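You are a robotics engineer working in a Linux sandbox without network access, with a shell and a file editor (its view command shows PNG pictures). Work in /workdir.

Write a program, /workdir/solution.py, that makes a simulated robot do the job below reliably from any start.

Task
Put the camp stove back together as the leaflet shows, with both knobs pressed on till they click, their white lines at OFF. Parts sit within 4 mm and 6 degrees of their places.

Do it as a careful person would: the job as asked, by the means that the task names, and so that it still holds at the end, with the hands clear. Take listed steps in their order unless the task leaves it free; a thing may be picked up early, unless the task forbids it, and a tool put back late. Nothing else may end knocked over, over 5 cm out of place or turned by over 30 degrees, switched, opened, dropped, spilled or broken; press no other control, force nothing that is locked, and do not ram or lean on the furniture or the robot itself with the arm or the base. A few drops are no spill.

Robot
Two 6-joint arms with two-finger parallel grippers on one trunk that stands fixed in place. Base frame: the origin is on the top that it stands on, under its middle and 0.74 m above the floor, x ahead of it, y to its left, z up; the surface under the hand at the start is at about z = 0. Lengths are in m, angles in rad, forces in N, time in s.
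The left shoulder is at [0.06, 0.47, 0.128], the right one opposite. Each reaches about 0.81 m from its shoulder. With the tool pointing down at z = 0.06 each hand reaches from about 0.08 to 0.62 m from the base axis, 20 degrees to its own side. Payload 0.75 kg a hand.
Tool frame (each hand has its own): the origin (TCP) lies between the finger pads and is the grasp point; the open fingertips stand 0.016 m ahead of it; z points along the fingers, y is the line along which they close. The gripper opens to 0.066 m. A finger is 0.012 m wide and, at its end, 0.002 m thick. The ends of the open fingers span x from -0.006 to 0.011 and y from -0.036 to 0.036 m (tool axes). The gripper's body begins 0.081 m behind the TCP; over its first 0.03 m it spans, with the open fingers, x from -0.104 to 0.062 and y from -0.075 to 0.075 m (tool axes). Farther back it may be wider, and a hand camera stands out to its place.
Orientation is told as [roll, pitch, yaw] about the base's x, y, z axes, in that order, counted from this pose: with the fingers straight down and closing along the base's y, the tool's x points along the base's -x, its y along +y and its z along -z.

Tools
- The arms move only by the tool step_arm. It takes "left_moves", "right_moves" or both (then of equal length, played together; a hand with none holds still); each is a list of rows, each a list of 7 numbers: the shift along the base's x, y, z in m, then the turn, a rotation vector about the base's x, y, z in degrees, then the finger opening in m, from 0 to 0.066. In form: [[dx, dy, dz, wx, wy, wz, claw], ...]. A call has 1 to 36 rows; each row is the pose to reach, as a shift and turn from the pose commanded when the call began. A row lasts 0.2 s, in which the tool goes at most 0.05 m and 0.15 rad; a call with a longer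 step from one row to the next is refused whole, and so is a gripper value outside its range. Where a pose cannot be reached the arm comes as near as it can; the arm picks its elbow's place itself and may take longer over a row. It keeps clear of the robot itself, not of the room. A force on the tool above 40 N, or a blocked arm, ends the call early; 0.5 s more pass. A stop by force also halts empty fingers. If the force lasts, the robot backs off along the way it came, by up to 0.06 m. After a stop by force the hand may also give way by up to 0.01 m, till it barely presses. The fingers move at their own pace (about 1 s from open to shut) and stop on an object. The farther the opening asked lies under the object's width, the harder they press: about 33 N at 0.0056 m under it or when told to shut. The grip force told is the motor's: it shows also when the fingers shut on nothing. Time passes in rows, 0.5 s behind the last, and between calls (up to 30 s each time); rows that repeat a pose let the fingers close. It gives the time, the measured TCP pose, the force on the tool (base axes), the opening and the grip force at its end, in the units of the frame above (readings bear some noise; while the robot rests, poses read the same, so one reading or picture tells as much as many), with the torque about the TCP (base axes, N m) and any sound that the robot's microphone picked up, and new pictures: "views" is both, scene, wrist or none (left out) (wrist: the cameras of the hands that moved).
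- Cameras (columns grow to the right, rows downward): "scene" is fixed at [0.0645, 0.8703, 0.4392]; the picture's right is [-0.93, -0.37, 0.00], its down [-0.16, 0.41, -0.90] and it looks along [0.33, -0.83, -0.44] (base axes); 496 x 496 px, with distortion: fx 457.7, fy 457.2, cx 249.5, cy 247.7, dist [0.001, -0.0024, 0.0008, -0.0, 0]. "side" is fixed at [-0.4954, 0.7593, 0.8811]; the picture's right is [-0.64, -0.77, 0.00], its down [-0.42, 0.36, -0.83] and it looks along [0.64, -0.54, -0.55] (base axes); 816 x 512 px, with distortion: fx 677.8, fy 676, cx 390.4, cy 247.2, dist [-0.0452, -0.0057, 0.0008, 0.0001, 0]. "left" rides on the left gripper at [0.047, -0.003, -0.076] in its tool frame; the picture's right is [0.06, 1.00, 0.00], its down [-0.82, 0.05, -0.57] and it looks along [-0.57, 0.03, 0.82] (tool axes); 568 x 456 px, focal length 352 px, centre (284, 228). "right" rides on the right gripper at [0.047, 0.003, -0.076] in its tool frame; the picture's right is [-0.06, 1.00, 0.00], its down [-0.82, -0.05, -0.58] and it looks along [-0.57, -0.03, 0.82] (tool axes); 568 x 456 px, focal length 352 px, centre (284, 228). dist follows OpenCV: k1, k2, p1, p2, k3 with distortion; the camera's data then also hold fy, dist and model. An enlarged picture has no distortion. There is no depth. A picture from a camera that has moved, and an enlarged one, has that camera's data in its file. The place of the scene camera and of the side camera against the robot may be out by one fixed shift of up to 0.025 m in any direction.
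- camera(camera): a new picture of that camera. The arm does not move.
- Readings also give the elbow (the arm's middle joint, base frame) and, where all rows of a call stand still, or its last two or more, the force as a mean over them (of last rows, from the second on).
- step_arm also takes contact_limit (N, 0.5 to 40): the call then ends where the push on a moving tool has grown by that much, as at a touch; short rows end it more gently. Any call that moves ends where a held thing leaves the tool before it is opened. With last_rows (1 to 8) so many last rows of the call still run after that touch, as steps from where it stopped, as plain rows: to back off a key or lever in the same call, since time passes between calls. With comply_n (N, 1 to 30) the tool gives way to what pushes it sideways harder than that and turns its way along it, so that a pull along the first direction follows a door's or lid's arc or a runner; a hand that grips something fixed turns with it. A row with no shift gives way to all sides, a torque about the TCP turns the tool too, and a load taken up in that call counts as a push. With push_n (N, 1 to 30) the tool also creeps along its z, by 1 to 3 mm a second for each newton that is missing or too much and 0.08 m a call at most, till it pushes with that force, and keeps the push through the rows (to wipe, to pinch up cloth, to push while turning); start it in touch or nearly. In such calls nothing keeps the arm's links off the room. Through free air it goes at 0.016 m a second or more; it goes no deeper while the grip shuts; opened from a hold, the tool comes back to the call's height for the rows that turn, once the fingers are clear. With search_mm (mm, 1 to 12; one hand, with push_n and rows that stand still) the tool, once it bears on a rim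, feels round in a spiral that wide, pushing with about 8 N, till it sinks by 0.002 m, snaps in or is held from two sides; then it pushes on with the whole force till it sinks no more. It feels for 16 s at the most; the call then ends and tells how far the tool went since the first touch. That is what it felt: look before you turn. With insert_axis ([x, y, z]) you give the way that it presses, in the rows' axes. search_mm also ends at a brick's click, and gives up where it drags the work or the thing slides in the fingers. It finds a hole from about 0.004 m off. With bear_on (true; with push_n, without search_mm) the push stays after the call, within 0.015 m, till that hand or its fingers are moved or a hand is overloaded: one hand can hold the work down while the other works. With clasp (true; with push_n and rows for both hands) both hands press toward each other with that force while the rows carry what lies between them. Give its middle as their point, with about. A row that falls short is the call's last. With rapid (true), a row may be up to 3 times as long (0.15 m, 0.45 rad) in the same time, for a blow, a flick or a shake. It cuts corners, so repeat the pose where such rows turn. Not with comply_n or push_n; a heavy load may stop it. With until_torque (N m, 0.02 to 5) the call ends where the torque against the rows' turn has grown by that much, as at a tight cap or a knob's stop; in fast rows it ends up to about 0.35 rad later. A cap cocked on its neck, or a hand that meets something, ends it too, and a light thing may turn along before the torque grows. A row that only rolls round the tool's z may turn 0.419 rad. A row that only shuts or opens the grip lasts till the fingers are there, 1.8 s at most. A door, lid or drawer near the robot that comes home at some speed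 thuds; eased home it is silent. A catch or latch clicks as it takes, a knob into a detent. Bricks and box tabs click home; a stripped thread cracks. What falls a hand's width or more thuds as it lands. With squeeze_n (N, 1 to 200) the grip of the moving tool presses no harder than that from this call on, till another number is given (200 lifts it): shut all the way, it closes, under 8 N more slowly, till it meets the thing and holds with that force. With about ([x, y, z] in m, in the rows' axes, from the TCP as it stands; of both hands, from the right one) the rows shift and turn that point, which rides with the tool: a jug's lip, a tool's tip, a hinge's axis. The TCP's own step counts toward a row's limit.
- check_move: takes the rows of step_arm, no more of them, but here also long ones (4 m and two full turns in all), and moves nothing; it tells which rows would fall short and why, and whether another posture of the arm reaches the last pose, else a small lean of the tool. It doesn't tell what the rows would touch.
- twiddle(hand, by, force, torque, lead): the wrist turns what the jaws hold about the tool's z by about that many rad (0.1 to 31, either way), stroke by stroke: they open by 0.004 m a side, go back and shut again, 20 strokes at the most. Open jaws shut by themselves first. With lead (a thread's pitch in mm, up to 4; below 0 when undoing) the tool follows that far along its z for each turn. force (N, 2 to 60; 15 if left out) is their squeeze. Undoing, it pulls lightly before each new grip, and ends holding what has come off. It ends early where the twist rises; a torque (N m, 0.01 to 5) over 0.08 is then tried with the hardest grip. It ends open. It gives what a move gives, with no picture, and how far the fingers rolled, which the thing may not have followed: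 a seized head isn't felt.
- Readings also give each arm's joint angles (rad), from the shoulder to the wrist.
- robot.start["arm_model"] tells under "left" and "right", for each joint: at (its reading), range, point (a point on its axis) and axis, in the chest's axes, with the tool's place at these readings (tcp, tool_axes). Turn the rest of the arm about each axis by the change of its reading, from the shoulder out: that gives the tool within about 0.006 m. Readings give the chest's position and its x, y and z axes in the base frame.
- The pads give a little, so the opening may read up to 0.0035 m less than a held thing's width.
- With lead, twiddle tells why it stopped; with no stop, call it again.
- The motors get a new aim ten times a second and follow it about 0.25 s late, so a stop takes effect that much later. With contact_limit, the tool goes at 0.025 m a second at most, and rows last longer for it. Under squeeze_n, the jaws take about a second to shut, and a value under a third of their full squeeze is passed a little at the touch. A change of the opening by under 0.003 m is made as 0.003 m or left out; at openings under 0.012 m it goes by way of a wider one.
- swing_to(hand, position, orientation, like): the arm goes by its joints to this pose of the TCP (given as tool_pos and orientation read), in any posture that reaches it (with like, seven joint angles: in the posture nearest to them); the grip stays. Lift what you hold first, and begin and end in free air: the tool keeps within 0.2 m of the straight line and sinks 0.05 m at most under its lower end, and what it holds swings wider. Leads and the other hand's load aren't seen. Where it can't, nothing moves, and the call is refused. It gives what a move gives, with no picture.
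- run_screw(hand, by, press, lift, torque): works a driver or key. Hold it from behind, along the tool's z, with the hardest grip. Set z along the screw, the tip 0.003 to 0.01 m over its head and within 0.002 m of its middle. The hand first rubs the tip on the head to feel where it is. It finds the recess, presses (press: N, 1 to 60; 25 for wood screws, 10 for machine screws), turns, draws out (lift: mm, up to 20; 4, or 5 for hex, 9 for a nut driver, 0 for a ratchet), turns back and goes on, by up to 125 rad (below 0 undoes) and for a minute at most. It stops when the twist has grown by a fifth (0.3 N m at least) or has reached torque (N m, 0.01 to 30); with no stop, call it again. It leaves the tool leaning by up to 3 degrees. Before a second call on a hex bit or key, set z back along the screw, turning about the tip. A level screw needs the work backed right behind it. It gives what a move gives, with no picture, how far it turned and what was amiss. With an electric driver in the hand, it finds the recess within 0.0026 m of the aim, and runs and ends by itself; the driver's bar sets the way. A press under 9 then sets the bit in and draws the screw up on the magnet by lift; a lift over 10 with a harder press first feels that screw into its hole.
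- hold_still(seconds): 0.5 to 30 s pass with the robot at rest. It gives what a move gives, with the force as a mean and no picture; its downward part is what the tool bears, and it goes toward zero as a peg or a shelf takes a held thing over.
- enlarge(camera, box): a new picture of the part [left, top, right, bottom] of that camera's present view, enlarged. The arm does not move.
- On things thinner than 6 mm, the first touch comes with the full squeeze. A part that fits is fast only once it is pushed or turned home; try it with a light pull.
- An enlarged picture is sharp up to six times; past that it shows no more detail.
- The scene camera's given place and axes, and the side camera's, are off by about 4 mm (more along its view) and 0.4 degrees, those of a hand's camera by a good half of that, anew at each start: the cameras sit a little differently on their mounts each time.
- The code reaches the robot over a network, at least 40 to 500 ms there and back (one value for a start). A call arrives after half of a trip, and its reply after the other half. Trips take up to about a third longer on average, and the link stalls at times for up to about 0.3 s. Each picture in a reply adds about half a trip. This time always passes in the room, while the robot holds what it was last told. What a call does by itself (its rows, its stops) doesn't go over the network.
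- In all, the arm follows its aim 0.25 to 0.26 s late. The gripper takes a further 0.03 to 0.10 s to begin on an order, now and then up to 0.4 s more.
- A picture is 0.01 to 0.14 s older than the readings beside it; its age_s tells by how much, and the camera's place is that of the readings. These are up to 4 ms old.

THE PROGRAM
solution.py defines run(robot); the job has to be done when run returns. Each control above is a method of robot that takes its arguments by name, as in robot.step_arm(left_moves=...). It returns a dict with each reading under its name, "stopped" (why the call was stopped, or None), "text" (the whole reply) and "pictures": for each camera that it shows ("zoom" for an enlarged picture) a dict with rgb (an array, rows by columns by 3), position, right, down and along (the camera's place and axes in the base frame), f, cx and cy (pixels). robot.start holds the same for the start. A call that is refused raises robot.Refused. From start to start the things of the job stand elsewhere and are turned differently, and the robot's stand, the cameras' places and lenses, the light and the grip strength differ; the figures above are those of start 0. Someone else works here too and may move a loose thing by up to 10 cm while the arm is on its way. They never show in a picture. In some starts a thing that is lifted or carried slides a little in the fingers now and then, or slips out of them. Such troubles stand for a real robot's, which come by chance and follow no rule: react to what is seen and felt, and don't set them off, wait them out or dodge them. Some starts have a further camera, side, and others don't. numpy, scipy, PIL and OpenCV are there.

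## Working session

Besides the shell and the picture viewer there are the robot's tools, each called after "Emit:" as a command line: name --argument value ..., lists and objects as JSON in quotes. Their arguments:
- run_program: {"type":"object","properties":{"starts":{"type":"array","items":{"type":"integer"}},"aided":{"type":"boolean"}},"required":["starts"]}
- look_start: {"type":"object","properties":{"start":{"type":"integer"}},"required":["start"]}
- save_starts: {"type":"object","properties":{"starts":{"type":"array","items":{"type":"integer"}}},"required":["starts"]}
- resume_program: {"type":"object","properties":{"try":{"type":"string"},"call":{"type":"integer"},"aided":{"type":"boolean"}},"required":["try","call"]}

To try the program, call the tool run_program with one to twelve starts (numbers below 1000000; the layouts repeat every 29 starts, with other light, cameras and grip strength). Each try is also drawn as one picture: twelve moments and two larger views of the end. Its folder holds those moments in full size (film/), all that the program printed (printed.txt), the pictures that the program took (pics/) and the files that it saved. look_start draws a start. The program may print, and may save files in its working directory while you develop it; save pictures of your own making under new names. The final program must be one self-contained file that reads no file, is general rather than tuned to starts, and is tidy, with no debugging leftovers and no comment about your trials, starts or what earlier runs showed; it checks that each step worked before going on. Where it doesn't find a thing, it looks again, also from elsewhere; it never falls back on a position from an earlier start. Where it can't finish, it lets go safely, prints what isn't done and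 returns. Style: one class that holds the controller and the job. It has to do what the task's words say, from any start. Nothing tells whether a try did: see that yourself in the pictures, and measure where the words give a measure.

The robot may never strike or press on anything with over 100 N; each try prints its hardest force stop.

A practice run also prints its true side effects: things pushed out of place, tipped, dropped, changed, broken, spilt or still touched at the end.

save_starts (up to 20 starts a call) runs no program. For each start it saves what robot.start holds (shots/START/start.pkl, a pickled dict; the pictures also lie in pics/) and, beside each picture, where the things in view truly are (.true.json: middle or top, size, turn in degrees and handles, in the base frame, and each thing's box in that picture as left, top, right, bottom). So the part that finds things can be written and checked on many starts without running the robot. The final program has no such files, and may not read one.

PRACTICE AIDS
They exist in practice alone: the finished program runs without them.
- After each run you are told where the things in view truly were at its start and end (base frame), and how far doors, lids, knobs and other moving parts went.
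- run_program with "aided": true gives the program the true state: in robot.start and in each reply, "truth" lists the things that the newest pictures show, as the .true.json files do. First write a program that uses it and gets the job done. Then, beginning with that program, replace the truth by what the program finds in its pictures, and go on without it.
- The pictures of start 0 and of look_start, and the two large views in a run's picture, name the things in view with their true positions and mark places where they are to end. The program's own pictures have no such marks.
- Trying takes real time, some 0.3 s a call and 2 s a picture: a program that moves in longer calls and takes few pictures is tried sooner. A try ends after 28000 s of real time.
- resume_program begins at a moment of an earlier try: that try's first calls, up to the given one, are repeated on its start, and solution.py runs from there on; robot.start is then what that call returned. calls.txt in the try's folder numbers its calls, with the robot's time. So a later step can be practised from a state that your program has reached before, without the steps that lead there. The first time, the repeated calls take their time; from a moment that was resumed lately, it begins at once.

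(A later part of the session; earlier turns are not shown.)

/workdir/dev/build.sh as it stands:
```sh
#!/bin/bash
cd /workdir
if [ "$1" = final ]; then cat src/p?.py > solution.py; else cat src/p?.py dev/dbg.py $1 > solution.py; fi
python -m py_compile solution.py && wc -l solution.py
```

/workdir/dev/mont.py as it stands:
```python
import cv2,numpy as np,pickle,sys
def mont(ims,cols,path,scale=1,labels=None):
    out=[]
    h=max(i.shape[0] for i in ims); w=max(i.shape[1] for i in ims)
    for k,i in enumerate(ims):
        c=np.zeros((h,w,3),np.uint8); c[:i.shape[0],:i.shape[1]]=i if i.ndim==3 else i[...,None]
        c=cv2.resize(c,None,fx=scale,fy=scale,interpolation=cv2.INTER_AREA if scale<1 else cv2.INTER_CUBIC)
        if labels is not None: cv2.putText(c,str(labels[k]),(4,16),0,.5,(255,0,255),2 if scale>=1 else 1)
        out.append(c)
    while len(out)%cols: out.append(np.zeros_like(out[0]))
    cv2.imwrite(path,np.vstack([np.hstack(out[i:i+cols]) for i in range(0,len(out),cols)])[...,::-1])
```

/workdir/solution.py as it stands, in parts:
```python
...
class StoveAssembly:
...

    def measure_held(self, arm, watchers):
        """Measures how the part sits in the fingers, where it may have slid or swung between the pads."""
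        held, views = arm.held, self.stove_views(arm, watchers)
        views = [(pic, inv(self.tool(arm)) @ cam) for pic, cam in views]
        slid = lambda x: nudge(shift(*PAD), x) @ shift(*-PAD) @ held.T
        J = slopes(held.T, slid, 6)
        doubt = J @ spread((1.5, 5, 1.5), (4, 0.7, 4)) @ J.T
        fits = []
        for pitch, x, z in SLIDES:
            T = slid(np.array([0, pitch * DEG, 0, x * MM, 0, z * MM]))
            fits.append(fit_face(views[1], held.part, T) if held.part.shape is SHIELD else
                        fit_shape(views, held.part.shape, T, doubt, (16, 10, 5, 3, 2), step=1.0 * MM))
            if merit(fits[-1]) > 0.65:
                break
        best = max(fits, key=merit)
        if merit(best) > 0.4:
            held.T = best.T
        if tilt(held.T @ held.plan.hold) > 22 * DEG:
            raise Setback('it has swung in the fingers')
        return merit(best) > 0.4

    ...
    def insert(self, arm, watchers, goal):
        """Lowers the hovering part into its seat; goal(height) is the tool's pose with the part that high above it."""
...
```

```bash
cd /workdir; cp solution_v040.py solution.py; for d in runs/041_*; do echo == $d; grep -A100 "plan left wind" $d/trace.txt | grep "measure_held\|FAILED\|DONE\|SETBACK\|stopped\|placed" | sed 's/measure_held //' | cut -c1-170; done
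```

```text
== runs/041_*grep: runs/041_*/trace.txt: No such file or directory
```

```bash
cd /workdir; for d in runs/042_start3015 runs/042_start3019; do echo == $d; grep -A200 "search right wind" $d/trace.txt | grep "measure_held\|FAILED\|DONE\|stopped\|placed\|inspect\|refit\|plan .* w3" | sed 's/measure_held //' | cut -c1-165; done
```

```text
== runs/042_start3015
#18 t32 inspect [559.1 374.9   5.7] tilt 0 head 85
#18 t32 plan left wind shield w3 lean -0 pick -95 place 0 ROCK
#21 t38 refit m0.65 [558.5 375.3   3.3] tilt 1 head 85
#33 t55 True seen++ m0.86 w2.4 rot[0.  0.9 0. ] pos[ -3.4   0.  -88.9] off rot[3.2 1.5 0.2] pos[ 1.7  5.6 67.3]
#39 t60 True seen++ m0.87 w2.4 rot[0.  0.8 0. ] pos[ -3.2   0.  -89.3] off rot[-0.1 -0.3 -2.6] pos[-0.2  4.1 43.7]
#46 t67 True seen++ m0.85 w2.4 rot[0. 1. 0.] pos[ -3.2   0.  -89.2] off rot[-0.4 -0.2 -2.7] pos[-0.5  5.4 27.4]
#49 t70 True seen++ m0.85 w2.4 rot[0.  0.8 0. ] pos[ -2.9   0.  -89.2] off rot[-0.6 -0.7 -2.7] pos[ 0.2  5.4 17.9]
#55 t76 True seen++ m0.67 w2.4 rot[0.  0.4 0. ] pos[ -2.4   0.  -89.3] off rot[ 0.3 -0.  -2.6] pos[ 0.1  3.7 -0.3]
#55 t76 insert FAILED
#57 t78 True seen++ m0.88 w2.4 rot[0.  0.9 0. ] pos[ -3.5   0.  -89.2] off rot[ 0.5  0.6 -2.7] pos[ 1.1  1.2 63.2]
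#62 t83 True seen++ m0.86 w2.4 rot[0.  0.8 0. ] pos[ -3.    0.  -89.3] off rot[-0.3 -0.4  0.1] pos[ 0.2  0.9 45.7]
#67 t88 True seen++ m0.85 w2.4 rot[0.  0.8 0. ] pos[ -2.9   0.  -89.4] off rot[-0.7 -0.9 -0. ] pos[-0.6 -0.3 26.8]
#70 t91 True seen++ m0.86 w2.4 rot[0.  0.7 0. ] pos[ -2.9   0.  -89.5] off rot[-0.9 -1.2 -0.1] pos[-0.4  0.1 18.4]
#75 t95 True seen++ m0.77 w2.4 rot[0.  0.5 0. ] pos[ -2.6   0.  -90. ] off rot[ 0.5  0.8 -0. ] pos[ 0.2 -0.9 -0.6]
#81 t105 install DONE left wind shield
#83 t108 inspect [ 548.5 -348.2    6.2] tilt 0 head 91
#83 t108 plan right wind shield w3 lean -0 pick 91 place 0 ROCK
#86 t113 refit m0.63 [ 547.7 -349.1    5.2] tilt 1 head 91
#96 t128 True seen++ m0.87 w2.4 rot[0. 1. 0.] pos[ -2.8   0.  -93.7] off rot[-3.5  1.6  0.1] pos[-0.3 -3.6 59.8]
#101 t133 True seen++ m0.87 w2.4 rot[0. 1. 0.] pos[ -2.7   0.  -93.6] off rot[ 0.4 -0.5 -2.3] pos[-0.2 -3.2 45.2]
#109 t140 True seen++ m0.87 w2.4 rot[ 0.  -1.8  0. ] pos[  1.3   0.  -93.9] off rot[ 0.6 -3.6 -2. ] pos[ 5.5 -0.5 29. ]
#109 t140 insert FAILED
#111 t142 True seen++ m0.83 w2.4 rot[ 0.  -2.1  0. ] pos[  1.5   0.  -93.3] off rot[ 0.4 -3.4 -1.9] pos[ 5.8 -0.1 64.1]
#116 t147 True seen++ m0.88 w2.4 rot[ 0.  -2.1  0. ] pos[  1.4   0.  -93.2] off rot[-0.5  0.7  0.2] pos[-0.6 -0.1 43.5]
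#121 t152 True seen++ m0.88 w2.4 rot[ 0. -2.  0.] pos[  1.5   0.  -93.3] off rot[-0.4  0.3  0.1] pos[ 0.1 -0.1 26.1]
#124 t154 True seen++ m0.83 w2.4 rot[ 0.  -2.2  0. ] pos[  1.7   0.  -93.7] off rot[-0.4  0.2  0.1] pos[-0.1 -0.6 17.7]
#129 t159 True seen++ m0.77 w2.4 rot[ 0.  -2.2  0. ] pos[  1.9   0.  -94.6] off rot[ 0.2 -0.1 -0. ] pos[-0.6  0.2 -1.8]
#135 t169 install DONE right wind shield
== runs/042_start3019
#18 t32 inspect [570.4 413.3   6.1] tilt 0 head 97
#18 t32 plan left wind shield w3 lean -10 pick -83 place 0 ROCK
#21 t38 refit m0.78 [577.4 413.5   5.8] tilt 4 head 97
#35 t55 True seen++ m0.87 w2.3 rot[0.  9.9 0. ] pos[-17.4   0.  -87.6] off rot[ 2.3  0.8 -0.3] pos[-1.1  1.3 59.1]
#39 t59 True seen++ m0.80 w2.3 rot[0.  9.7 0. ] pos[-17.3   0.  -87.8] off rot[ 0.1 -0.4 -2.8] pos[ 0.3  2.8 45.4]
#46 t65 True seen++ m0.85 w2.3 rot[ 0.  11.9  0. ] pos[-20.1   0.  -87.1] off rot[-0.1  0.9 -2.5] pos[-0.4  2.5 32.3]
#46 t65 insert FAILED
#48 t67 True seen++ m0.85 w2.3 rot[ 0.  12.1  0. ] pos[-19.9   0.  -86.7] off rot[-0.   1.5 -2.9] pos[-1.2  0.8 66.5]
#54 t73 True seen++ m0.86 w2.3 rot[ 0.  11.9  0. ] pos[-19.7   0.  -87.2] off rot[-0.5 -0.5  0.1] pos[ 0.3  0.8 43.8]
#63 t81 True seen++ m0.85 w2.3 rot[ 0.  11.9  0. ] pos[-20.   0. -87.] off rot[0.7 0.9 0.4] pos[-0.8  0.  27.2]
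#66 t84 True seen++ m0.84 w2.3 rot[ 0.  11.9  0. ] pos[-20.1   0.  -87.4] off rot[0.7 0.7 0.2] pos[-0.9  0.8 16.9]
#71 t88 True seen++ m0.76 w2.3 rot[ 0.  11.9  0. ] pos[-20.4   0.  -87.2] off rot[ 0.2 -0.1 -0.2] pos[ 0.6 -0.1 -0.6]
#77 t98 install DONE left wind shield
#79 t100 inspect [ 623.3 -363.4    5.2] tilt 0 head 92
#87 t111 inspect [ 623.6 -363.2    5.2] tilt 0 head 92
#95 t121 inspect [ 623.8 -363.5    5.5] tilt 0 head 92
#101 t128 inspect [ 509.2 -326.7    6.5] tilt 0 head 2
#103 t131 refit m0.63 [ 507.1 -326.6    5.4] tilt 3 head 2
#124 t153 inspect [ 623.6 -362.9    5.4] tilt 0 head 92
#132 t163 inspect [ 623.5 -363.4    5.5] tilt 0 head 92
#140 t173 inspect [ 623.4 -363.1    5.5] tilt 0 head 92
#148 t184 inspect [ 623.5 -363.1    5.4] tilt 0 head 92
#154 t191 inspect [ 509.2 -326.7    6.7] tilt 0 head 2
#156 refit SETBACK it is not where it was
#166 t206 inspect [ 623.5 -363.1    5.5] tilt 0 head 92
#166 t206 plan right wind shield w3 lean -10 pick 92 place 0 ROCK
#169 t212 refit m0.55 [ 622.4 -363.7    2.7] tilt 1 head 92
#181 t227 True seen++ m0.75 w2.3 rot[ 0. 10.  0.] pos[-17.5   0.  -84.7] off rot[-3.6  1.2  0.1] pos[-2.9 -7.9 67.9]
#188 t234 True seen++ m0.86 w2.3 rot[0.  9.8 0. ] pos[-17.1   0.  -84.8] off rot[ 1.1 -0.4 -2.7] pos[ 0.6 -4.2 45.4]
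#194 t239 True seen++ m0.73 w2.3 rot[0.  5.4 0. ] pos[-11.6   0.  -85.5] off rot[ 0.4 -4.8 -2.1] pos[ 5.8 -2.5 27.9]
#194 t239 insert FAILED
#196 t242 True seen++ m0.74 w2.3 rot[0.  5.3 0. ] pos[-11.6   0.  -85. ] off rot[ 0.2 -4.5 -2. ] pos[ 6.1 -1.6 64.8]
#202 t247 True seen++ m0.74 w2.3 rot[0.  5.3 0. ] pos[-11.9   0.  -85. ] off rot[-0.6  0.6 -0.1] pos[-0.8 -0.7 40.2]
#208 t252 True seen++ m0.87 w2.3 rot[0.  5.3 0. ] pos[-11.6   0.  -85.2] off rot[-0.4  0.4  0.1] pos[-0.4 -1.1 25.6]
#211 t255 True seen++ m0.83 w2.3 rot[0.  5.3 0. ] pos[-11.6   0.  -85.1] off rot[-0.2  0.2 -0.1] pos[-0.5 -0.9 16.9]
#216 t260 True seen++ m0.76 w2.3 rot[0.  5.2 0. ] pos[-11.9   0.  -86. ] off rot[ 0.2 -0.2 -0.1] pos[-1.  -0.7 -0.5]
#224 t273 install DONE right wind shield
```

```bash
cd /workdir; dev/build.sh final; awk 'length>120{print FILENAME": "FNR": "length}' solution.py; grep -c "development only" solution.py; diff solution_v040.py solution.py; cp solution.py solution_v043.py; rm -rf src_v043; cp -r src src_v043
```

```text
1620 solution.py
0
733a734
> SHIELD_SLIDES = SLIDES + [(swing, x, z) for z in (0, -12, -24) for swing in (0, 8, -8, 16, -16) for x in (0, 12, -12)]
1266,1267c1267,1268
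<         for pitch, x, z in SLIDES:
<             T = slid(np.array([0, pitch * DEG, 0, x * MM, 0, z * MM]))
---
>         for swing, x, z in SHIELD_SLIDES if held.part.shape is SHIELD else SLIDES:
>             T = slid(np.array([0, swing * DEG, 0, x * MM, 0, z * MM]))
1470,1474c1471,1476
<             self.sink(arm, goal(part.entry - 9 * MM))
<             self.measure_held(arm, watchers)
<             _, up, angle = self.misfit(arm)
<             if up > part.entry - 4 * MM or angle > 4 * DEG:
<                 return False
---
>             for height in (part.entry - 9 * MM, part.entry - 18 * MM):
>                 self.sink(arm, goal(height))
>                 self.measure_held(arm, watchers)
>                 _, up, angle = self.misfit(arm)
>                 if up > height + 5 * MM or angle > 2.8 * DEG:
>                     return False
1497c1499
<         for _ in range(4):
---
>         for _ in range(8 if part.shape is SHIELD else 4):
```

Emit:
run_program --starts '[3024,3025,3026,3027,3028,3029,3030,3031,3032,3033,3034,3035]'

```text
start 3024: the program ran to its end; ended at 850 s after 542 calls; force stops 0; side effects: none; picture: runs/043_start3024/film.png
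truly, at the start (base frame, m): steel drip ring middle [0.287, 0.349, 0.017], turned -113.0 degrees; grey burner base middle [0.226, 0.492, 0.018], turned -54.0 degrees; brass flame ring middle [0.337, 0.474, 0.019], turned -86.0 degrees; black burner disc middle [0.417, 0.48, 0.018], turned -86.0 degrees; black pan support middle [0.482, 0.354, 0.042], turned -86.0 degrees; green wind shield middle [0.59, 0.403, 0.056], turned 4.0 degrees; steel drip ring middle [0.314, -0.309, 0.017], turned -90.0 degrees; grey burner base middle [0.171, -0.262, 0.01], turned 61.0 degrees; brass flame ring middle [0.239, -0.483, 0.014], turned 165.0 degrees; black burner disc middle [0.429, -0.444, 0.018], turned -90.0 degrees; black pan support middle [0.484, -0.314, 0.042], turned -90.0 degrees; green wind shield middle [0.596, -0.354, 0.056], turned 0.0 degrees; red gas knob middle [0.497, 0.486, 0.021], turned -86.0 degrees; red gas knob middle [0.549, -0.467, 0.021], turned -40.0 degrees; green camp stove middle [0.374, 0.011, 0.048], turned -90.0 degrees; left stove parts board middle [0.419, 0.39, 0.017], turned -86.0 degrees
truly, at the end (base frame, m): steel drip ring middle [0.402, 0.109, 0.069], turned -138.0 degrees; grey burner base middle [0.402, 0.109, 0.08], turned -111.0 degrees; brass flame ring middle [0.402, 0.11, 0.092], turned -134.0 degrees; black burner disc middle [0.402, 0.11, 0.102], turned -67.0 degrees; black pan support middle [0.402, 0.108, 0.094], turned 180.0 degrees; green wind shield middle [0.395, 0.205, 0.108], turned 90.0 degrees; steel drip ring middle [0.402, -0.087, 0.069], turned -70.0 degrees; grey burner base middle [0.402, -0.088, 0.08], turned 94.0 degrees; brass flame ring middle [0.401, -0.088, 0.092], turned -113.0 degrees; black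 burner disc middle [0.4, -0.088, 0.102], turned -111.0 degrees; black pan support middle [0.403, -0.086, 0.094], turned 0.0 degrees; green wind shield middle [0.394, -0.183, 0.108], turned -90.0 degrees; red gas knob middle [0.279, 0.109, 0.073], turned -90.0 degrees; red gas knob middle [0.279, -0.087, 0.073], turned -89.0 degrees; right stove parts board middle [0.429, -0.353, 0.017], turned -90.0 degrees; left stove parts board middle [0.423, 0.39, 0.017], turned -86.0 degrees
Setback with the right burner base: it slipped out of the fingers
Setback with the right pan support: it slipped out of the fingers
Setback with the right pan support: it slipped out of the fingers
The stove is assembled.

start 3025: the program ran to its end; ended at 603 s after 498 calls; force stops 0; side effects: none; picture: runs/043_start3025/film.png
truly, at the start (base frame, m): steel drip ring middle [0.29, 0.282, 0.017], turned 168.0 degrees; grey burner base middle [0.208, 0.437, 0.015], turned -13.0 degrees; brass flame ring middle [0.335, 0.412, 0.019], turned -89.0 degrees; black burner disc middle [0.415, 0.413, 0.018], turned -89.0 degrees; black pan support middle [0.473, 0.284, 0.042], turned -89.0 degrees; green wind shield middle [0.584, 0.326, 0.056], turned 1.0 degrees; steel drip ring middle [0.327, -0.376, 0.017], turned -87.0 degrees; grey burner base middle [0.222, -0.381, 0.01], turned 83.0 degrees; brass flame ring middle [0.369, -0.509, 0.019], turned -87.0 degrees; black burner disc middle [0.449, -0.505, 0.018], turned -87.0 degrees; black pan support middle [0.497, -0.372, 0.042], turned -87.0 degrees; green wind shield middle [0.611, -0.407, 0.056], turned 3.0 degrees; red gas knob middle [0.518, 0.398, 0.021], turned 38.0 degrees; red gas knob middle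 [0.567, -0.541, 0.018], turned 53.0 degrees; green camp stove middle [0.374, -0.039, 0.048], turned -90.0 degrees; left stove parts board middle [0.412, 0.323, 0.017], turned -89.0 degrees
truly, at the end (base frame, m): steel drip ring middle [0.401, 0.059, 0.069], turned 154.0 degrees; grey burner base middle [0.402, 0.06, 0.08], turned -141.0 degrees; brass flame ring middle [0.402, 0.059, 0.092], turned -129.0 degrees; black burner disc middle [0.402, 0.059, 0.102], turned -61.0 degrees; black pan support middle [0.403, 0.059, 0.094], turned -180.0 degrees; green wind shield middle [0.394, 0.155, 0.108], turned 90.0 degrees; steel drip ring middle [0.401, -0.136, 0.069], turned -77.0 degrees; grey burner base middle [0.402, -0.137, 0.08], turned 100.0 degrees; brass flame ring middle [0.402, -0.138, 0.092], turned -32.0 degrees; black burner disc middle [0.403, -0.138, 0.102], turned 31.0 degrees; black pan support middle [0.402, -0.138, 0.094], turned -90.0 degrees; green wind shield middle [0.393, -0.233, 0.108], turned -90.0 degrees; red gas knob middle [0.279, 0.059, 0.073], turned -90.0 degrees; red gas knob middle [0.279, -0.137, 0.073], turned -90.0 degrees; left stove parts board middle [0.418, 0.323, 0.017], turned -89.0 degrees; right stove parts board middle [0.443, -0.415, 0.017], turned -87.0 degrees
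The stove is assembled.

start 3026: the program ran to its end; ended at 618 s after 516 calls; force stops 0; side effects: none; picture: runs/043_start3026/film.png
truly, at the start (base frame, m): steel drip ring middle [0.314, 0.281, 0.017], turned -90.0 degrees; grey burner base middle [0.184, 0.332, 0.01], turned 171.0 degrees; brass flame ring middle [0.349, 0.416, 0.019], turned -90.0 degrees; black burner disc middle [0.429, 0.416, 0.018], turned -90.0 degrees; black pan support middle [0.484, 0.286, 0.042], turned -90.0 degrees; green wind shield middle [0.596, 0.326, 0.056], turned 0.0 degrees; steel drip ring middle [0.314, -0.359, 0.017], turned -90.0 degrees; grey burner base middle [0.215, -0.465, 0.014], turned 114.0 degrees; brass flame ring middle [0.349, -0.494, 0.019], turned -90.0 degrees; black burner disc middle [0.429, -0.494, 0.018], turned -90.0 degrees; black pan support middle [0.497, -0.363, 0.042], turned 170.0 degrees; green wind shield middle [0.596, -0.404, 0.056], turned 0.0 degrees; red gas knob middle [0.552, 0.426, 0.021], turned -61.0 degrees; red gas knob middle [0.55, -0.527, 0.021], turned -81.0 degrees; green camp stove middle [0.374, -0.039, 0.048], turned -90.0 degrees; left stove parts board middle [0.424, 0.326, 0.017], turned -90.0 degrees
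truly, at the end (base frame, m): steel drip ring middle [0.402, 0.059, 0.069], turned -108.0 degrees; grey burner base middle [0.401, 0.059, 0.08], turned 180.0 degrees; brass flame ring middle [0.402, 0.058, 0.092], turned -120.0 degrees; black burner disc middle [0.403, 0.058, 0.102], turned -84.0 degrees; black pan support middle [0.402, 0.06, 0.094], turned -180.0 degrees; green wind shield middle [0.393, 0.155, 0.108], turned 90.0 degrees; steel drip ring middle [0.402, -0.137, 0.069], turned -71.0 degrees; grey burner base middle [0.402, -0.137, 0.08], turned 135.0 degrees; brass flame ring middle [0.403, -0.136, 0.092], turned -33.0 degrees; black burner disc middle [0.403, -0.136, 0.102], turned -103.0 degrees; black pan support middle [0.401, -0.138, 0.094], turned 180.0 degrees; green wind shield middle [0.394, -0.232, 0.108], turned -90.0 degrees; red gas knob middle [0.279, 0.059, 0.073], turned -90.0 degrees; red gas knob middle [0.279, -0.137, 0.073], turned -90.0 degrees; left stove parts board middle [0.424, 0.326, 0.017], turned -90.0 degrees; right stove parts board middle [0.417, -0.404, 0.017], turned -90.0 degrees
Setback with the left drip ring: it is not where it was
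Setback with the right burner disc: it slipped out of the fingers
The stove is assembled.

start 3027: the program ran to its end; ended at 629 s after 463 calls; force stops 0; side effects: none; picture: runs/043_start3027/film.png
truly, at the start (base frame, m): steel drip ring middle [0.248, 0.322, 0.017], turned -134.0 degrees; grey burner base middle [0.206, 0.486, 0.018], turned 19.0 degrees; brass flame ring middle [0.311, 0.469, 0.019], turned -91.0 degrees; black burner disc middle [0.391, 0.467, 0.018], turned -91.0 degrees; black pan support middle [0.454, 0.322, 0.042], turned 168.0 degrees; green wind shield middle [0.556, 0.374, 0.056], turned -1.0 degrees; steel drip ring middle [0.264, -0.309, 0.017], turned -90.0 degrees; grey burner base middle [0.064, -0.334, 0.01], turned 91.0 degrees; brass flame ring middle [0.245, -0.472, 0.017], turned 111.0 degrees; black burner disc middle [0.379, -0.444, 0.018], turned -90.0 degrees; black pan support middle [0.434, -0.314, 0.042], turned -90.0 degrees; green wind shield middle [0.546, -0.354, 0.056], turned 0.0 degrees; red gas knob middle [0.471, 0.466, 0.021], turned -91.0 degrees; red gas knob middle [0.488, -0.439, 0.021], turned 109.0 degrees; green camp stove middle [0.324, 0.011, 0.048], turned -90.0 degrees; left stove parts board middle [0.384, 0.377, 0.017], turned -91.0 degrees
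truly, at the end (base frame, m): steel drip ring middle [0.352, 0.108, 0.069], turned -147.0 degrees; grey burner base middle [0.352, 0.11, 0.08], turned -13.0 degrees; brass flame ring middle [0.351, 0.109, 0.092], turned -131.0 degrees; black burner disc middle [0.351, 0.109, 0.102], turned -88.0 degrees; black pan support middle [0.352, 0.11, 0.094], turned 90.0 degrees; green wind shield middle [0.345, 0.205, 0.108], turned 90.0 degrees; steel drip ring middle [0.352, -0.086, 0.069], turned -85.0 degrees; grey burner base middle [0.352, -0.087, 0.08], turned 152.0 degrees; brass flame ring middle [0.351, -0.088, 0.092], turned 154.0 degrees; black burner disc middle [0.352, -0.087, 0.102], turned -109.0 degrees; black pan support middle [0.352, -0.087, 0.094], turned 0.0 degrees; green wind shield middle [0.345, -0.183, 0.108], turned -90.0 degrees; red gas knob middle [0.229, 0.109, 0.073], turned -90.0 degrees; red gas knob middle [0.229, -0.087, 0.073], turned -90.0 degrees; right stove parts board middle [0.374, -0.354, 0.017], turned -90.0 degrees; left stove parts board middle [0.388, 0.377, 0.017], turned -91.0 degrees
Setback with the right burner base: it slipped out of the fingers
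The stove is assembled.

start 3028: the program ran to its end; ended at 688 s after 452 calls; force stops 0; side effects: none; picture: runs/043_start3028/film.png
truly, at the start (base frame, m): steel drip ring middle [0.2, 0.334, 0.017], turned 84.0 degrees; grey burner base middle [0.195, 0.469, 0.018], turned 142.0 degrees; brass flame ring middle [0.3, 0.465, 0.019], turned -88.0 degrees; black burner disc middle [0.38, 0.468, 0.018], turned -88.0 degrees; black pan support middle [0.427, 0.315, 0.042], turned 99.0 degrees; green wind shield middle [0.55, 0.385, 0.056], turned 2.0 degrees; steel drip ring middle [0.29, -0.308, 0.017], turned -92.0 degrees; grey burner base middle [0.24, -0.442, 0.018], turned -92.0 degrees; brass flame ring middle [0.32, -0.444, 0.019], turned -92.0 degrees; black burner disc middle [0.494, -0.458, 0.016], turned 92.0 degrees; black pan support middle [0.459, -0.319, 0.042], turned -92.0 degrees; green wind shield middle [0.57, -0.363, 0.056], turned -2.0 degrees; red gas knob middle [0.491, 0.489, 0.021], turned 14.0 degrees; red gas knob middle [0.565, -0.487, 0.021], turned -4.0 degrees; green camp stove middle [0.324, 0.011, 0.048], turned -90.0 degrees; stove leaflet middle [0.589, 0.011, 0.133], turned -90.0 degrees
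truly, at the end (base frame, m): steel drip ring middle [0.352, 0.108, 0.069], turned 60.0 degrees; grey burner base middle [0.351, 0.109, 0.08], turned 120.0 degrees; brass flame ring middle [0.351, 0.109, 0.092], turned -131.0 degrees; black burner disc middle [0.35, 0.109, 0.102], turned -138.0 degrees; black pan support middle [0.352, 0.109, 0.094], turned 0.0 degrees; green wind shield middle [0.345, 0.205, 0.108], turned 90.0 degrees; steel drip ring middle [0.351, -0.088, 0.069], turned -77.0 degrees; grey burner base middle [0.352, -0.087, 0.08], turned -45.0 degrees; brass flame ring middle [0.352, -0.088, 0.092], turned -45.0 degrees; black burner disc middle [0.352, -0.088, 0.102], turned 78.0 degrees; black pan support middle [0.353, -0.086, 0.094], turned 0.0 degrees; green wind shield middle [0.343, -0.183, 0.108], turned -90.0 degrees; red gas knob middle [0.229, 0.109, 0.073], turned -90.0 degrees; red gas knob middle [0.229, -0.087, 0.073], turned -90.0 degrees; right stove parts board middle [0.399, -0.357, 0.017], turned -92.0 degrees; left stove parts board middle [0.382, 0.383, 0.017], turned -89.0 degrees
The stove is assembled.

start 3029: the program ran to its end; ended at 622 s after 527 calls; force stops 0; side effects: none; picture: runs/043_start3029/film.png
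truly, at the start (base frame, m): steel drip ring middle [0.258, 0.283, 0.017], turned -156.0 degrees; grey burner base middle [0.231, 0.427, 0.017], turned 116.0 degrees; brass flame ring middle [0.35, 0.427, 0.019], turned -86.0 degrees; black burner disc middle [0.43, 0.433, 0.018], turned -86.0 degrees; black pan support middle [0.494, 0.307, 0.042], turned -86.0 degrees; green wind shield middle [0.603, 0.355, 0.056], turned 4.0 degrees; steel drip ring middle [0.314, -0.359, 0.017], turned -90.0 degrees; grey burner base middle [0.226, -0.482, 0.016], turned -178.0 degrees; brass flame ring middle [0.349, -0.494, 0.019], turned -90.0 degrees; black burner disc middle [0.432, -0.54, 0.012], turned 132.0 degrees; black pan support middle [0.484, -0.364, 0.042], turned -90.0 degrees; green wind shield middle [0.596, -0.404, 0.056], turned 0.0 degrees; red gas knob middle [0.531, 0.429, 0.021], turned 143.0 degrees; red gas knob middle [0.551, -0.493, 0.021], turned 165.0 degrees; green camp stove middle [0.374, -0.039, 0.048], turned -90.0 degrees; left stove parts board middle [0.431, 0.343, 0.017], turned -86.0 degrees
truly, at the end (base frame, m): steel drip ring middle [0.402, 0.059, 0.069], turned -169.0 degrees; grey burner base middle [0.402, 0.059, 0.08], turned 166.0 degrees; brass flame ring middle [0.402, 0.059, 0.092], turned -120.0 degrees; black burner disc middle [0.402, 0.059, 0.102], turned -91.0 degrees; black pan support middle [0.402, 0.059, 0.094], turned 180.0 degrees; green wind shield middle [0.395, 0.157, 0.108], turned 90.0 degrees; steel drip ring middle [0.403, -0.137, 0.069], turned -79.0 degrees; grey burner base middle [0.402, -0.138, 0.08], turned -173.0 degrees; brass flame ring middle [0.402, -0.138, 0.092], turned -45.0 degrees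; black burner disc middle [0.403, -0.138, 0.102], turned 80.0 degrees; black pan support middle [0.403, -0.137, 0.094], turned -90.0 degrees; green wind shield middle [0.395, -0.233, 0.108], turned -90.0 degrees; red gas knob middle [0.279, 0.059, 0.073], turned -90.0 degrees; red gas knob middle [0.279, -0.137, 0.073], turned -90.0 degrees; left stove parts board middle [0.437, 0.342, 0.017], turned -86.0 degrees; right stove parts board middle [0.428, -0.404, 0.017], turned -90.0 degrees
The stove is assembled.

start 3030: the program ran to its end; ended at 627 s after 422 calls; force stops 0; side effects: none; picture: runs/043_start3030/film.png
truly, at the start (base frame, m): steel drip ring middle [0.267, 0.339, 0.017], turned -111.0 degrees; grey burner base middle [0.255, 0.467, 0.018], turned -86.0 degrees; brass flame ring middle [0.335, 0.473, 0.019], turned -86.0 degrees; black burner disc middle [0.415, 0.478, 0.018], turned -86.0 degrees; black pan support middle [0.479, 0.353, 0.042], turned -86.0 degrees; green wind shield middle [0.588, 0.4, 0.056], turned 4.0 degrees; steel drip ring middle [0.32, -0.314, 0.017], turned -90.0 degrees; grey burner base middle [0.215, -0.264, 0.01], turned -174.0 degrees; brass flame ring middle [0.354, -0.449, 0.019], turned -90.0 degrees; black burner disc middle [0.467, -0.472, 0.016], turned -94.0 degrees; black pan support middle [0.49, -0.319, 0.042], turned -90.0 degrees; green wind shield middle [0.602, -0.359, 0.056], turned 0.0 degrees; red gas knob middle [0.483, 0.469, 0.021], turned -29.0 degrees; red gas knob middle [0.543, -0.462, 0.021], turned 121.0 degrees; green camp stove middle [0.374, 0.011, 0.048], turned -90.0 degrees; stove leaflet middle [0.621, 0.0, 0.133], turned -89.0 degrees
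truly, at the end (base frame, m): steel drip ring middle [0.401, 0.109, 0.069], turned -128.0 degrees; grey burner base middle [0.402, 0.109, 0.08], turned -124.0 degrees; brass flame ring middle [0.402, 0.11, 0.092], turned -130.0 degrees; black burner disc middle [0.402, 0.11, 0.102], turned -73.0 degrees; black pan support middle [0.401, 0.11, 0.094], turned -90.0 degrees; green wind shield middle [0.395, 0.205, 0.108], turned 90.0 degrees; steel drip ring middle [0.402, -0.087, 0.069], turned -58.0 degrees; grey burner base middle [0.401, -0.087, 0.08], turned -180.0 degrees; brass flame ring middle [0.401, -0.087, 0.092], turned -45.0 degrees; black burner disc middle [0.401, -0.087, 0.102], turned -103.0 degrees; black pan support middle [0.402, -0.088, 0.094], turned 0.0 degrees; green wind shield middle [0.395, -0.183, 0.108], turned -90.0 degrees; red gas knob middle [0.279, 0.109, 0.073], turned -90.0 degrees; red gas knob middle [0.279, -0.087, 0.073], turned -90.0 degrees; right stove parts board middle [0.431, -0.359, 0.017], turned -90.0 degrees; left stove parts board middle [0.421, 0.388, 0.017], turned -86.0 degrees
The stove is assembled.

start 3031: the program ran to its end; ended at 539 s after 458 calls; force stops 0; side effects: none; picture: runs/043_start3031/film.png
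truly, at the start (base frame, m): steel drip ring middle [0.261, 0.244, 0.017], turned -16.0 degrees; grey burner base middle [0.213, 0.367, 0.014], turned -164.0 degrees; brass flame ring middle [0.345, 0.365, 0.019], turned -91.0 degrees; black burner disc middle [0.425, 0.364, 0.018], turned -91.0 degrees; black pan support middle [0.478, 0.233, 0.042], turned -91.0 degrees; green wind shield middle [0.59, 0.271, 0.056], turned -1.0 degrees; steel drip ring middle [0.335, -0.405, 0.017], turned -93.0 degrees; grey burner base middle [0.255, -0.517, 0.018], turned 127.0 degrees; brass flame ring middle [0.363, -0.542, 0.019], turned -93.0 degrees; black burner disc middle [0.437, -0.592, 0.012], turned 19.0 degrees; black pan support middle [0.504, -0.42, 0.042], turned -93.0 degrees; green wind shield middle [0.614, -0.465, 0.056], turned -3.0 degrees; red gas knob middle [0.554, 0.366, 0.021], turned 17.0 degrees; red gas knob middle [0.558, -0.594, 0.019], turned -167.0 degrees; green camp stove middle [0.374, -0.089, 0.048], turned -90.0 degrees; stove leaflet middle [0.623, -0.083, 0.133], turned -90.0 degrees
truly, at the end (base frame, m): steel drip ring middle [0.401, 0.01, 0.069], turned -44.0 degrees; grey burner base middle [0.402, 0.01, 0.08], turned -72.0 degrees; brass flame ring middle [0.401, 0.009, 0.092], turned -127.0 degrees; black burner disc middle [0.401, 0.009, 0.102], turned -88.0 degrees; black pan support middle [0.403, 0.009, 0.094], turned -180.0 degrees; green wind shield middle [0.395, 0.105, 0.108], turned 90.0 degrees; steel drip ring middle [0.403, -0.187, 0.069], turned -66.0 degrees; grey burner base middle [0.402, -0.187, 0.08], turned 180.0 degrees; brass flame ring middle [0.402, -0.188, 0.092], turned -30.0 degrees; black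 burner disc middle [0.402, -0.188, 0.102], turned -16.0 degrees; black pan support middle [0.402, -0.187, 0.094], turned -90.0 degrees; green wind shield middle [0.394, -0.284, 0.108], turned -90.0 degrees; red gas knob middle [0.279, 0.009, 0.073], turned -91.0 degrees; red gas knob middle [0.279, -0.187, 0.073], turned -90.0 degrees; left stove parts board middle [0.418, 0.274, 0.017], turned -91.0 degrees; right stove parts board middle [0.446, -0.456, 0.017], turned -93.0 degrees
The stove is assembled.

start 3032: the program ran to its end; ended at 629 s after 553 calls; force stops 0; side effects: none; picture: runs/043_start3032/film.png
truly, at the start (base frame, m): steel drip ring middle [0.311, 0.286, 0.017], turned 164.0 degrees; grey burner base middle [0.251, 0.433, 0.018], turned 154.0 degrees; brass flame ring middle [0.335, 0.42, 0.019], turned -74.0 degrees; black burner disc middle [0.429, 0.427, 0.018], turned -85.0 degrees; black pan support middle [0.495, 0.302, 0.042], turned -85.0 degrees; green wind shield middle [0.603, 0.352, 0.056], turned 5.0 degrees; steel drip ring middle [0.328, -0.357, 0.017], turned -93.0 degrees; grey burner base middle [0.275, -0.49, 0.018], turned -93.0 degrees; brass flame ring middle [0.355, -0.494, 0.019], turned -93.0 degrees; black burner disc middle [0.429, -0.545, 0.012], turned 75.0 degrees; black pan support middle [0.497, -0.372, 0.042], turned -93.0 degrees; green wind shield middle [0.606, -0.419, 0.056], turned -3.0 degrees; red gas knob middle [0.509, 0.434, 0.021], turned -85.0 degrees; red gas knob middle [0.534, -0.537, 0.021], turned -171.0 degrees; green camp stove middle [0.374, -0.039, 0.048], turned -90.0 degrees; left stove parts board middle [0.432, 0.337, 0.017], turned -85.0 degrees
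truly, at the end (base frame, m): steel drip ring middle [0.402, 0.06, 0.069], turned 147.0 degrees; grey burner base middle [0.402, 0.059, 0.08], turned 124.0 degrees; brass flame ring middle [0.403, 0.059, 0.092], turned -103.0 degrees; black burner disc middle [0.403, 0.059, 0.102], turned -78.0 degrees; black pan support middle [0.402, 0.06, 0.094], turned 180.0 degrees; green wind shield middle [0.393, 0.155, 0.108], turned 90.0 degrees; steel drip ring middle [0.401, -0.137, 0.069], turned -59.0 degrees; grey burner base middle [0.401, -0.137, 0.08], turned -43.0 degrees; brass flame ring middle [0.401, -0.137, 0.092], turned -51.0 degrees; black burner disc middle [0.401, -0.137, 0.102], turned -6.0 degrees; black pan support middle [0.402, -0.138, 0.094], turned -90.0 degrees; green wind shield middle [0.395, -0.233, 0.108], turned -90.0 degrees; red gas knob middle [0.279, 0.059, 0.073], turned -90.0 degrees; red gas knob middle [0.279, -0.137, 0.073], turned -90.0 degrees; left stove parts board middle [0.435, 0.337, 0.017], turned -85.0 degrees; right stove parts board middle [0.437, -0.409, 0.017], turned -93.0 degrees
Setback with the left knob: it is not where it was
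The stove is assembled.

start 3033: the program ran to its end; ended at 593 s after 474 calls; force stops 0; side effects: none; picture: runs/043_start3033/film.png
truly, at the start (base frame, m): steel drip ring middle [0.271, 0.282, 0.017], turned -90.0 degrees; grey burner base middle [0.145, 0.345, 0.01], turned -130.0 degrees; brass flame ring middle [0.263, 0.396, 0.017], turned 77.0 degrees; black burner disc middle [0.387, 0.416, 0.018], turned -90.0 degrees; black pan support middle [0.441, 0.286, 0.042], turned -90.0 degrees; green wind shield middle [0.553, 0.325, 0.056], turned 0.0 degrees; steel drip ring middle [0.264, -0.366, 0.017], turned -88.0 degrees; grey burner base middle [0.238, -0.47, 0.018], turned 97.0 degrees; brass flame ring middle [0.304, -0.499, 0.019], turned -88.0 degrees; black burner disc middle [0.44, -0.518, 0.016], turned 34.0 degrees; black pan support middle [0.434, -0.364, 0.042], turned -88.0 degrees; green wind shield middle [0.547, -0.4, 0.056], turned 2.0 degrees; red gas knob middle [0.453, 0.397, 0.021], turned -17.0 degrees; red gas knob middle [0.541, -0.533, 0.018], turned -134.0 degrees; green camp stove middle [0.324, -0.039, 0.048], turned -90.0 degrees; left stove parts board middle [0.381, 0.326, 0.017], turned -90.0 degrees
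truly, at the end (base frame, m): steel drip ring middle [0.351, 0.059, 0.069], turned -102.0 degrees; grey burner base middle [0.352, 0.059, 0.08], turned -173.0 degrees; brass flame ring middle [0.351, 0.059, 0.092], turned 33.0 degrees; black burner disc middle [0.351, 0.058, 0.102], turned -64.0 degrees; black pan support middle [0.352, 0.06, 0.094], turned -90.0 degrees; green wind shield middle [0.344, 0.155, 0.108], turned 90.0 degrees; steel drip ring middle [0.352, -0.138, 0.069], turned -57.0 degrees; grey burner base middle [0.351, -0.137, 0.08], turned 135.0 degrees; brass flame ring middle [0.351, -0.138, 0.092], turned -32.0 degrees; black burner disc middle [0.352, -0.138, 0.102], turned 135.0 degrees; black pan support middle [0.352, -0.138, 0.094], turned 0.0 degrees; green wind shield middle [0.344, -0.233, 0.108], turned -90.0 degrees; red gas knob middle [0.229, 0.059, 0.073], turned -90.0 degrees; red gas knob middle [0.229, -0.137, 0.073], turned -90.0 degrees; left stove parts board middle [0.387, 0.326, 0.017], turned -90.0 degrees; right stove parts board middle [0.378, -0.406, 0.017], turned -88.0 degrees
The stove is assembled.

start 3034: the program ran to its end; ended at 548 s after 472 calls; force stops 0; side effects: none; picture: runs/043_start3034/film.png
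truly, at the start (base frame, m): steel drip ring middle [0.314, 0.271, 0.017], turned -87.0 degrees; grey burner base middle [0.155, 0.33, 0.01], turned -144.0 degrees; brass flame ring middle [0.302, 0.392, 0.017], turned -57.0 degrees; black burner disc middle [0.421, 0.412, 0.018], turned -87.0 degrees; black pan support middle [0.483, 0.286, 0.042], turned -87.0 degrees; green wind shield middle [0.593, 0.332, 0.056], turned 3.0 degrees; steel drip ring middle [0.341, -0.368, 0.017], turned -95.0 degrees; grey burner base middle [0.14, -0.311, 0.01], turned -71.0 degrees; brass flame ring middle [0.294, -0.541, 0.015], turned -22.0 degrees; black burner disc middle [0.445, -0.511, 0.018], turned -95.0 degrees; black pan support middle [0.51, -0.386, 0.042], turned -95.0 degrees; green wind shield middle [0.619, -0.435, 0.056], turned -5.0 degrees; red gas knob middle [0.5, 0.417, 0.021], turned -87.0 degrees; red gas knob middle [0.552, -0.531, 0.021], turned 105.0 degrees; left stove parts board middle [0.421, 0.322, 0.017], turned -87.0 degrees; green camp stove middle [0.374, -0.039, 0.048], turned -90.0 degrees
truly, at the end (base frame, m): steel drip ring middle [0.402, 0.06, 0.069], turned -98.0 degrees; grey burner base middle [0.402, 0.06, 0.08], turned -130.0 degrees; brass flame ring middle [0.403, 0.06, 0.092], turned -78.0 degrees; black burner disc middle [0.403, 0.059, 0.102], turned -76.0 degrees; black pan support middle [0.401, 0.06, 0.094], turned -180.0 degrees; green wind shield middle [0.394, 0.155, 0.108], turned 90.0 degrees; steel drip ring middle [0.402, -0.138, 0.069], turned -79.0 degrees; grey burner base middle [0.402, -0.136, 0.08], turned -88.0 degrees; brass flame ring middle [0.402, -0.137, 0.092], turned 5.0 degrees; black burner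 disc middle [0.402, -0.137, 0.102], turned -109.0 degrees; black pan support middle [0.402, -0.137, 0.094], turned -90.0 degrees; green wind shield middle [0.394, -0.234, 0.108], turned -90.0 degrees; red gas knob middle [0.279, 0.059, 0.073], turned -90.0 degrees; red gas knob middle [0.279, -0.137, 0.073], turned -89.0 degrees; left stove parts board middle [0.426, 0.322, 0.017], turned -87.0 degrees; right stove parts board middle [0.447, -0.421, 0.017], turned -95.0 degrees
The stove is assembled.

start 3035: the program ran to its end; ended at 669 s after 498 calls; force stops 0; side effects: none; picture: runs/043_start3035/film.png
truly, at the start (base frame, m): steel drip ring middle [0.239, 0.266, 0.017], turned -98.0 degrees; grey burner base middle [0.266, 0.382, 0.018], turned -122.0 degrees; brass flame ring middle [0.349, 0.416, 0.019], turned -90.0 degrees; black burner disc middle [0.429, 0.416, 0.018], turned -90.0 degrees; black pan support middle [0.445, 0.267, 0.042], turned 9.0 degrees; green wind shield middle [0.596, 0.326, 0.056], turned 0.0 degrees; steel drip ring middle [0.316, -0.355, 0.017], turned -90.0 degrees; grey burner base middle [0.272, -0.49, 0.018], turned -90.0 degrees; brass flame ring middle [0.352, -0.49, 0.019], turned -90.0 degrees; black burner disc middle [0.432, -0.49, 0.018], turned -90.0 degrees; black pan support middle [0.486, -0.36, 0.042], turned -90.0 degrees; green wind shield middle [0.599, -0.4, 0.056], turned 0.0 degrees; red gas knob middle [0.527, 0.431, 0.021], turned -12.0 degrees; red gas knob middle [0.534, -0.515, 0.021], turned -52.0 degrees; green camp stove middle [0.374, -0.039, 0.048], turned -90.0 degrees; left stove parts board middle [0.424, 0.326, 0.017], turned -90.0 degrees
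truly, at the end (base frame, m): steel drip ring middle [0.402, 0.06, 0.069], turned -101.0 degrees; grey burner base middle [0.402, 0.06, 0.08], turned -151.0 degrees; brass flame ring middle [0.402, 0.059, 0.092], turned -105.0 degrees; black burner disc middle [0.402, 0.059, 0.102], turned -77.0 degrees; black pan support middle [0.403, 0.059, 0.094], turned -90.0 degrees; green wind shield middle [0.395, 0.154, 0.108], turned 90.0 degrees; steel drip ring middle [0.402, -0.138, 0.069], turned -87.0 degrees; grey burner base middle [0.402, -0.137, 0.08], turned -47.0 degrees; brass flame ring middle [0.401, -0.136, 0.092], turned -90.0 degrees; black burner disc middle [0.401, -0.136, 0.102], turned 35.0 degrees; black pan support middle [0.401, -0.138, 0.094], turned -90.0 degrees; green wind shield middle [0.393, -0.233, 0.108], turned -90.0 degrees; red gas knob middle [0.279, 0.059, 0.073], turned -92.0 degrees; red gas knob middle [0.279, -0.137, 0.073], turned -90.0 degrees; right stove parts board middle [0.428, -0.4, 0.017], turned -90.0 degrees; left stove parts board middle [0.429, 0.325, 0.017], turned -90.0 degrees
The stove is assembled.
```

```bash
cd /workdir; cmp solution.py runs/043_start3035/solution.py && echo "delivered file = the one that ran"; grep -n "open(\|pickle\|truth\|imwrite\|imread\|np.save\|np.load" solution.py; grep -n "print(" solution.py; grep -n "^class " solution.py; sed -n 1,6p solution.py; cat runs/043_*/printed.txt | sort | uniq -c; grep -c slipped runs/043_*/printed.txt | grep -v ":0"
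python - <<'EOF'
import sys,glob,cv2
sys.path.insert(0,'/workdir/dev')
from mont import mont
import numpy as np,os
ims=[];names=[]
for d in sorted(glob.glob('/workdir/runs/043_start*')):
    f=sorted(glob.glob(d+'/pics/*_left.png'))[-1]
    im=cv2.imread(f)[...,::-1]; ims.append((255*(im/255)**.8).astype(np.uint8)); names.append(d[-4:])
mont(ims,4,'/tmp/a.png',.75,names)
EOF
```

```text
delivered file = the one that ran
1581:                print(f'Setback with the {arm.name} {part.name}: {setback}')
1596:            print(f'Setback with the {arm.name} {part.name}: it seems to have left its seat')
1612:            print('Stopped:', trouble)
1616:        print('Not done: ' + ', '.join(missing) if missing else 'The stove is assembled.')
751:class Setback(Exception):
755:class StoveAssembly:
"""Puts a two-burner camp stove back together, step by step as its leaflet shows.

Each arm serves the burner on its own side. Things are located by fitting their edges in the hand
cameras' pictures, and the same pictures of the stove calibrate each arm's joints as the job goes on.
"""
from contextlib import suppress
      1 Setback with the left drip ring: it is not where it was
      1 Setback with the left knob: it is not where it was
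      2 Setback with the right burner base: it slipped out of the fingers
      1 Setback with the right burner disc: it slipped out of the fingers
      2 Setback with the right pan support: it slipped out of the fingers
     12 The stove is assembled.
runs/043_start3024/printed.txt:3
runs/043_start3026/printed.txt:1
runs/043_start3027/printed.txt:1
```

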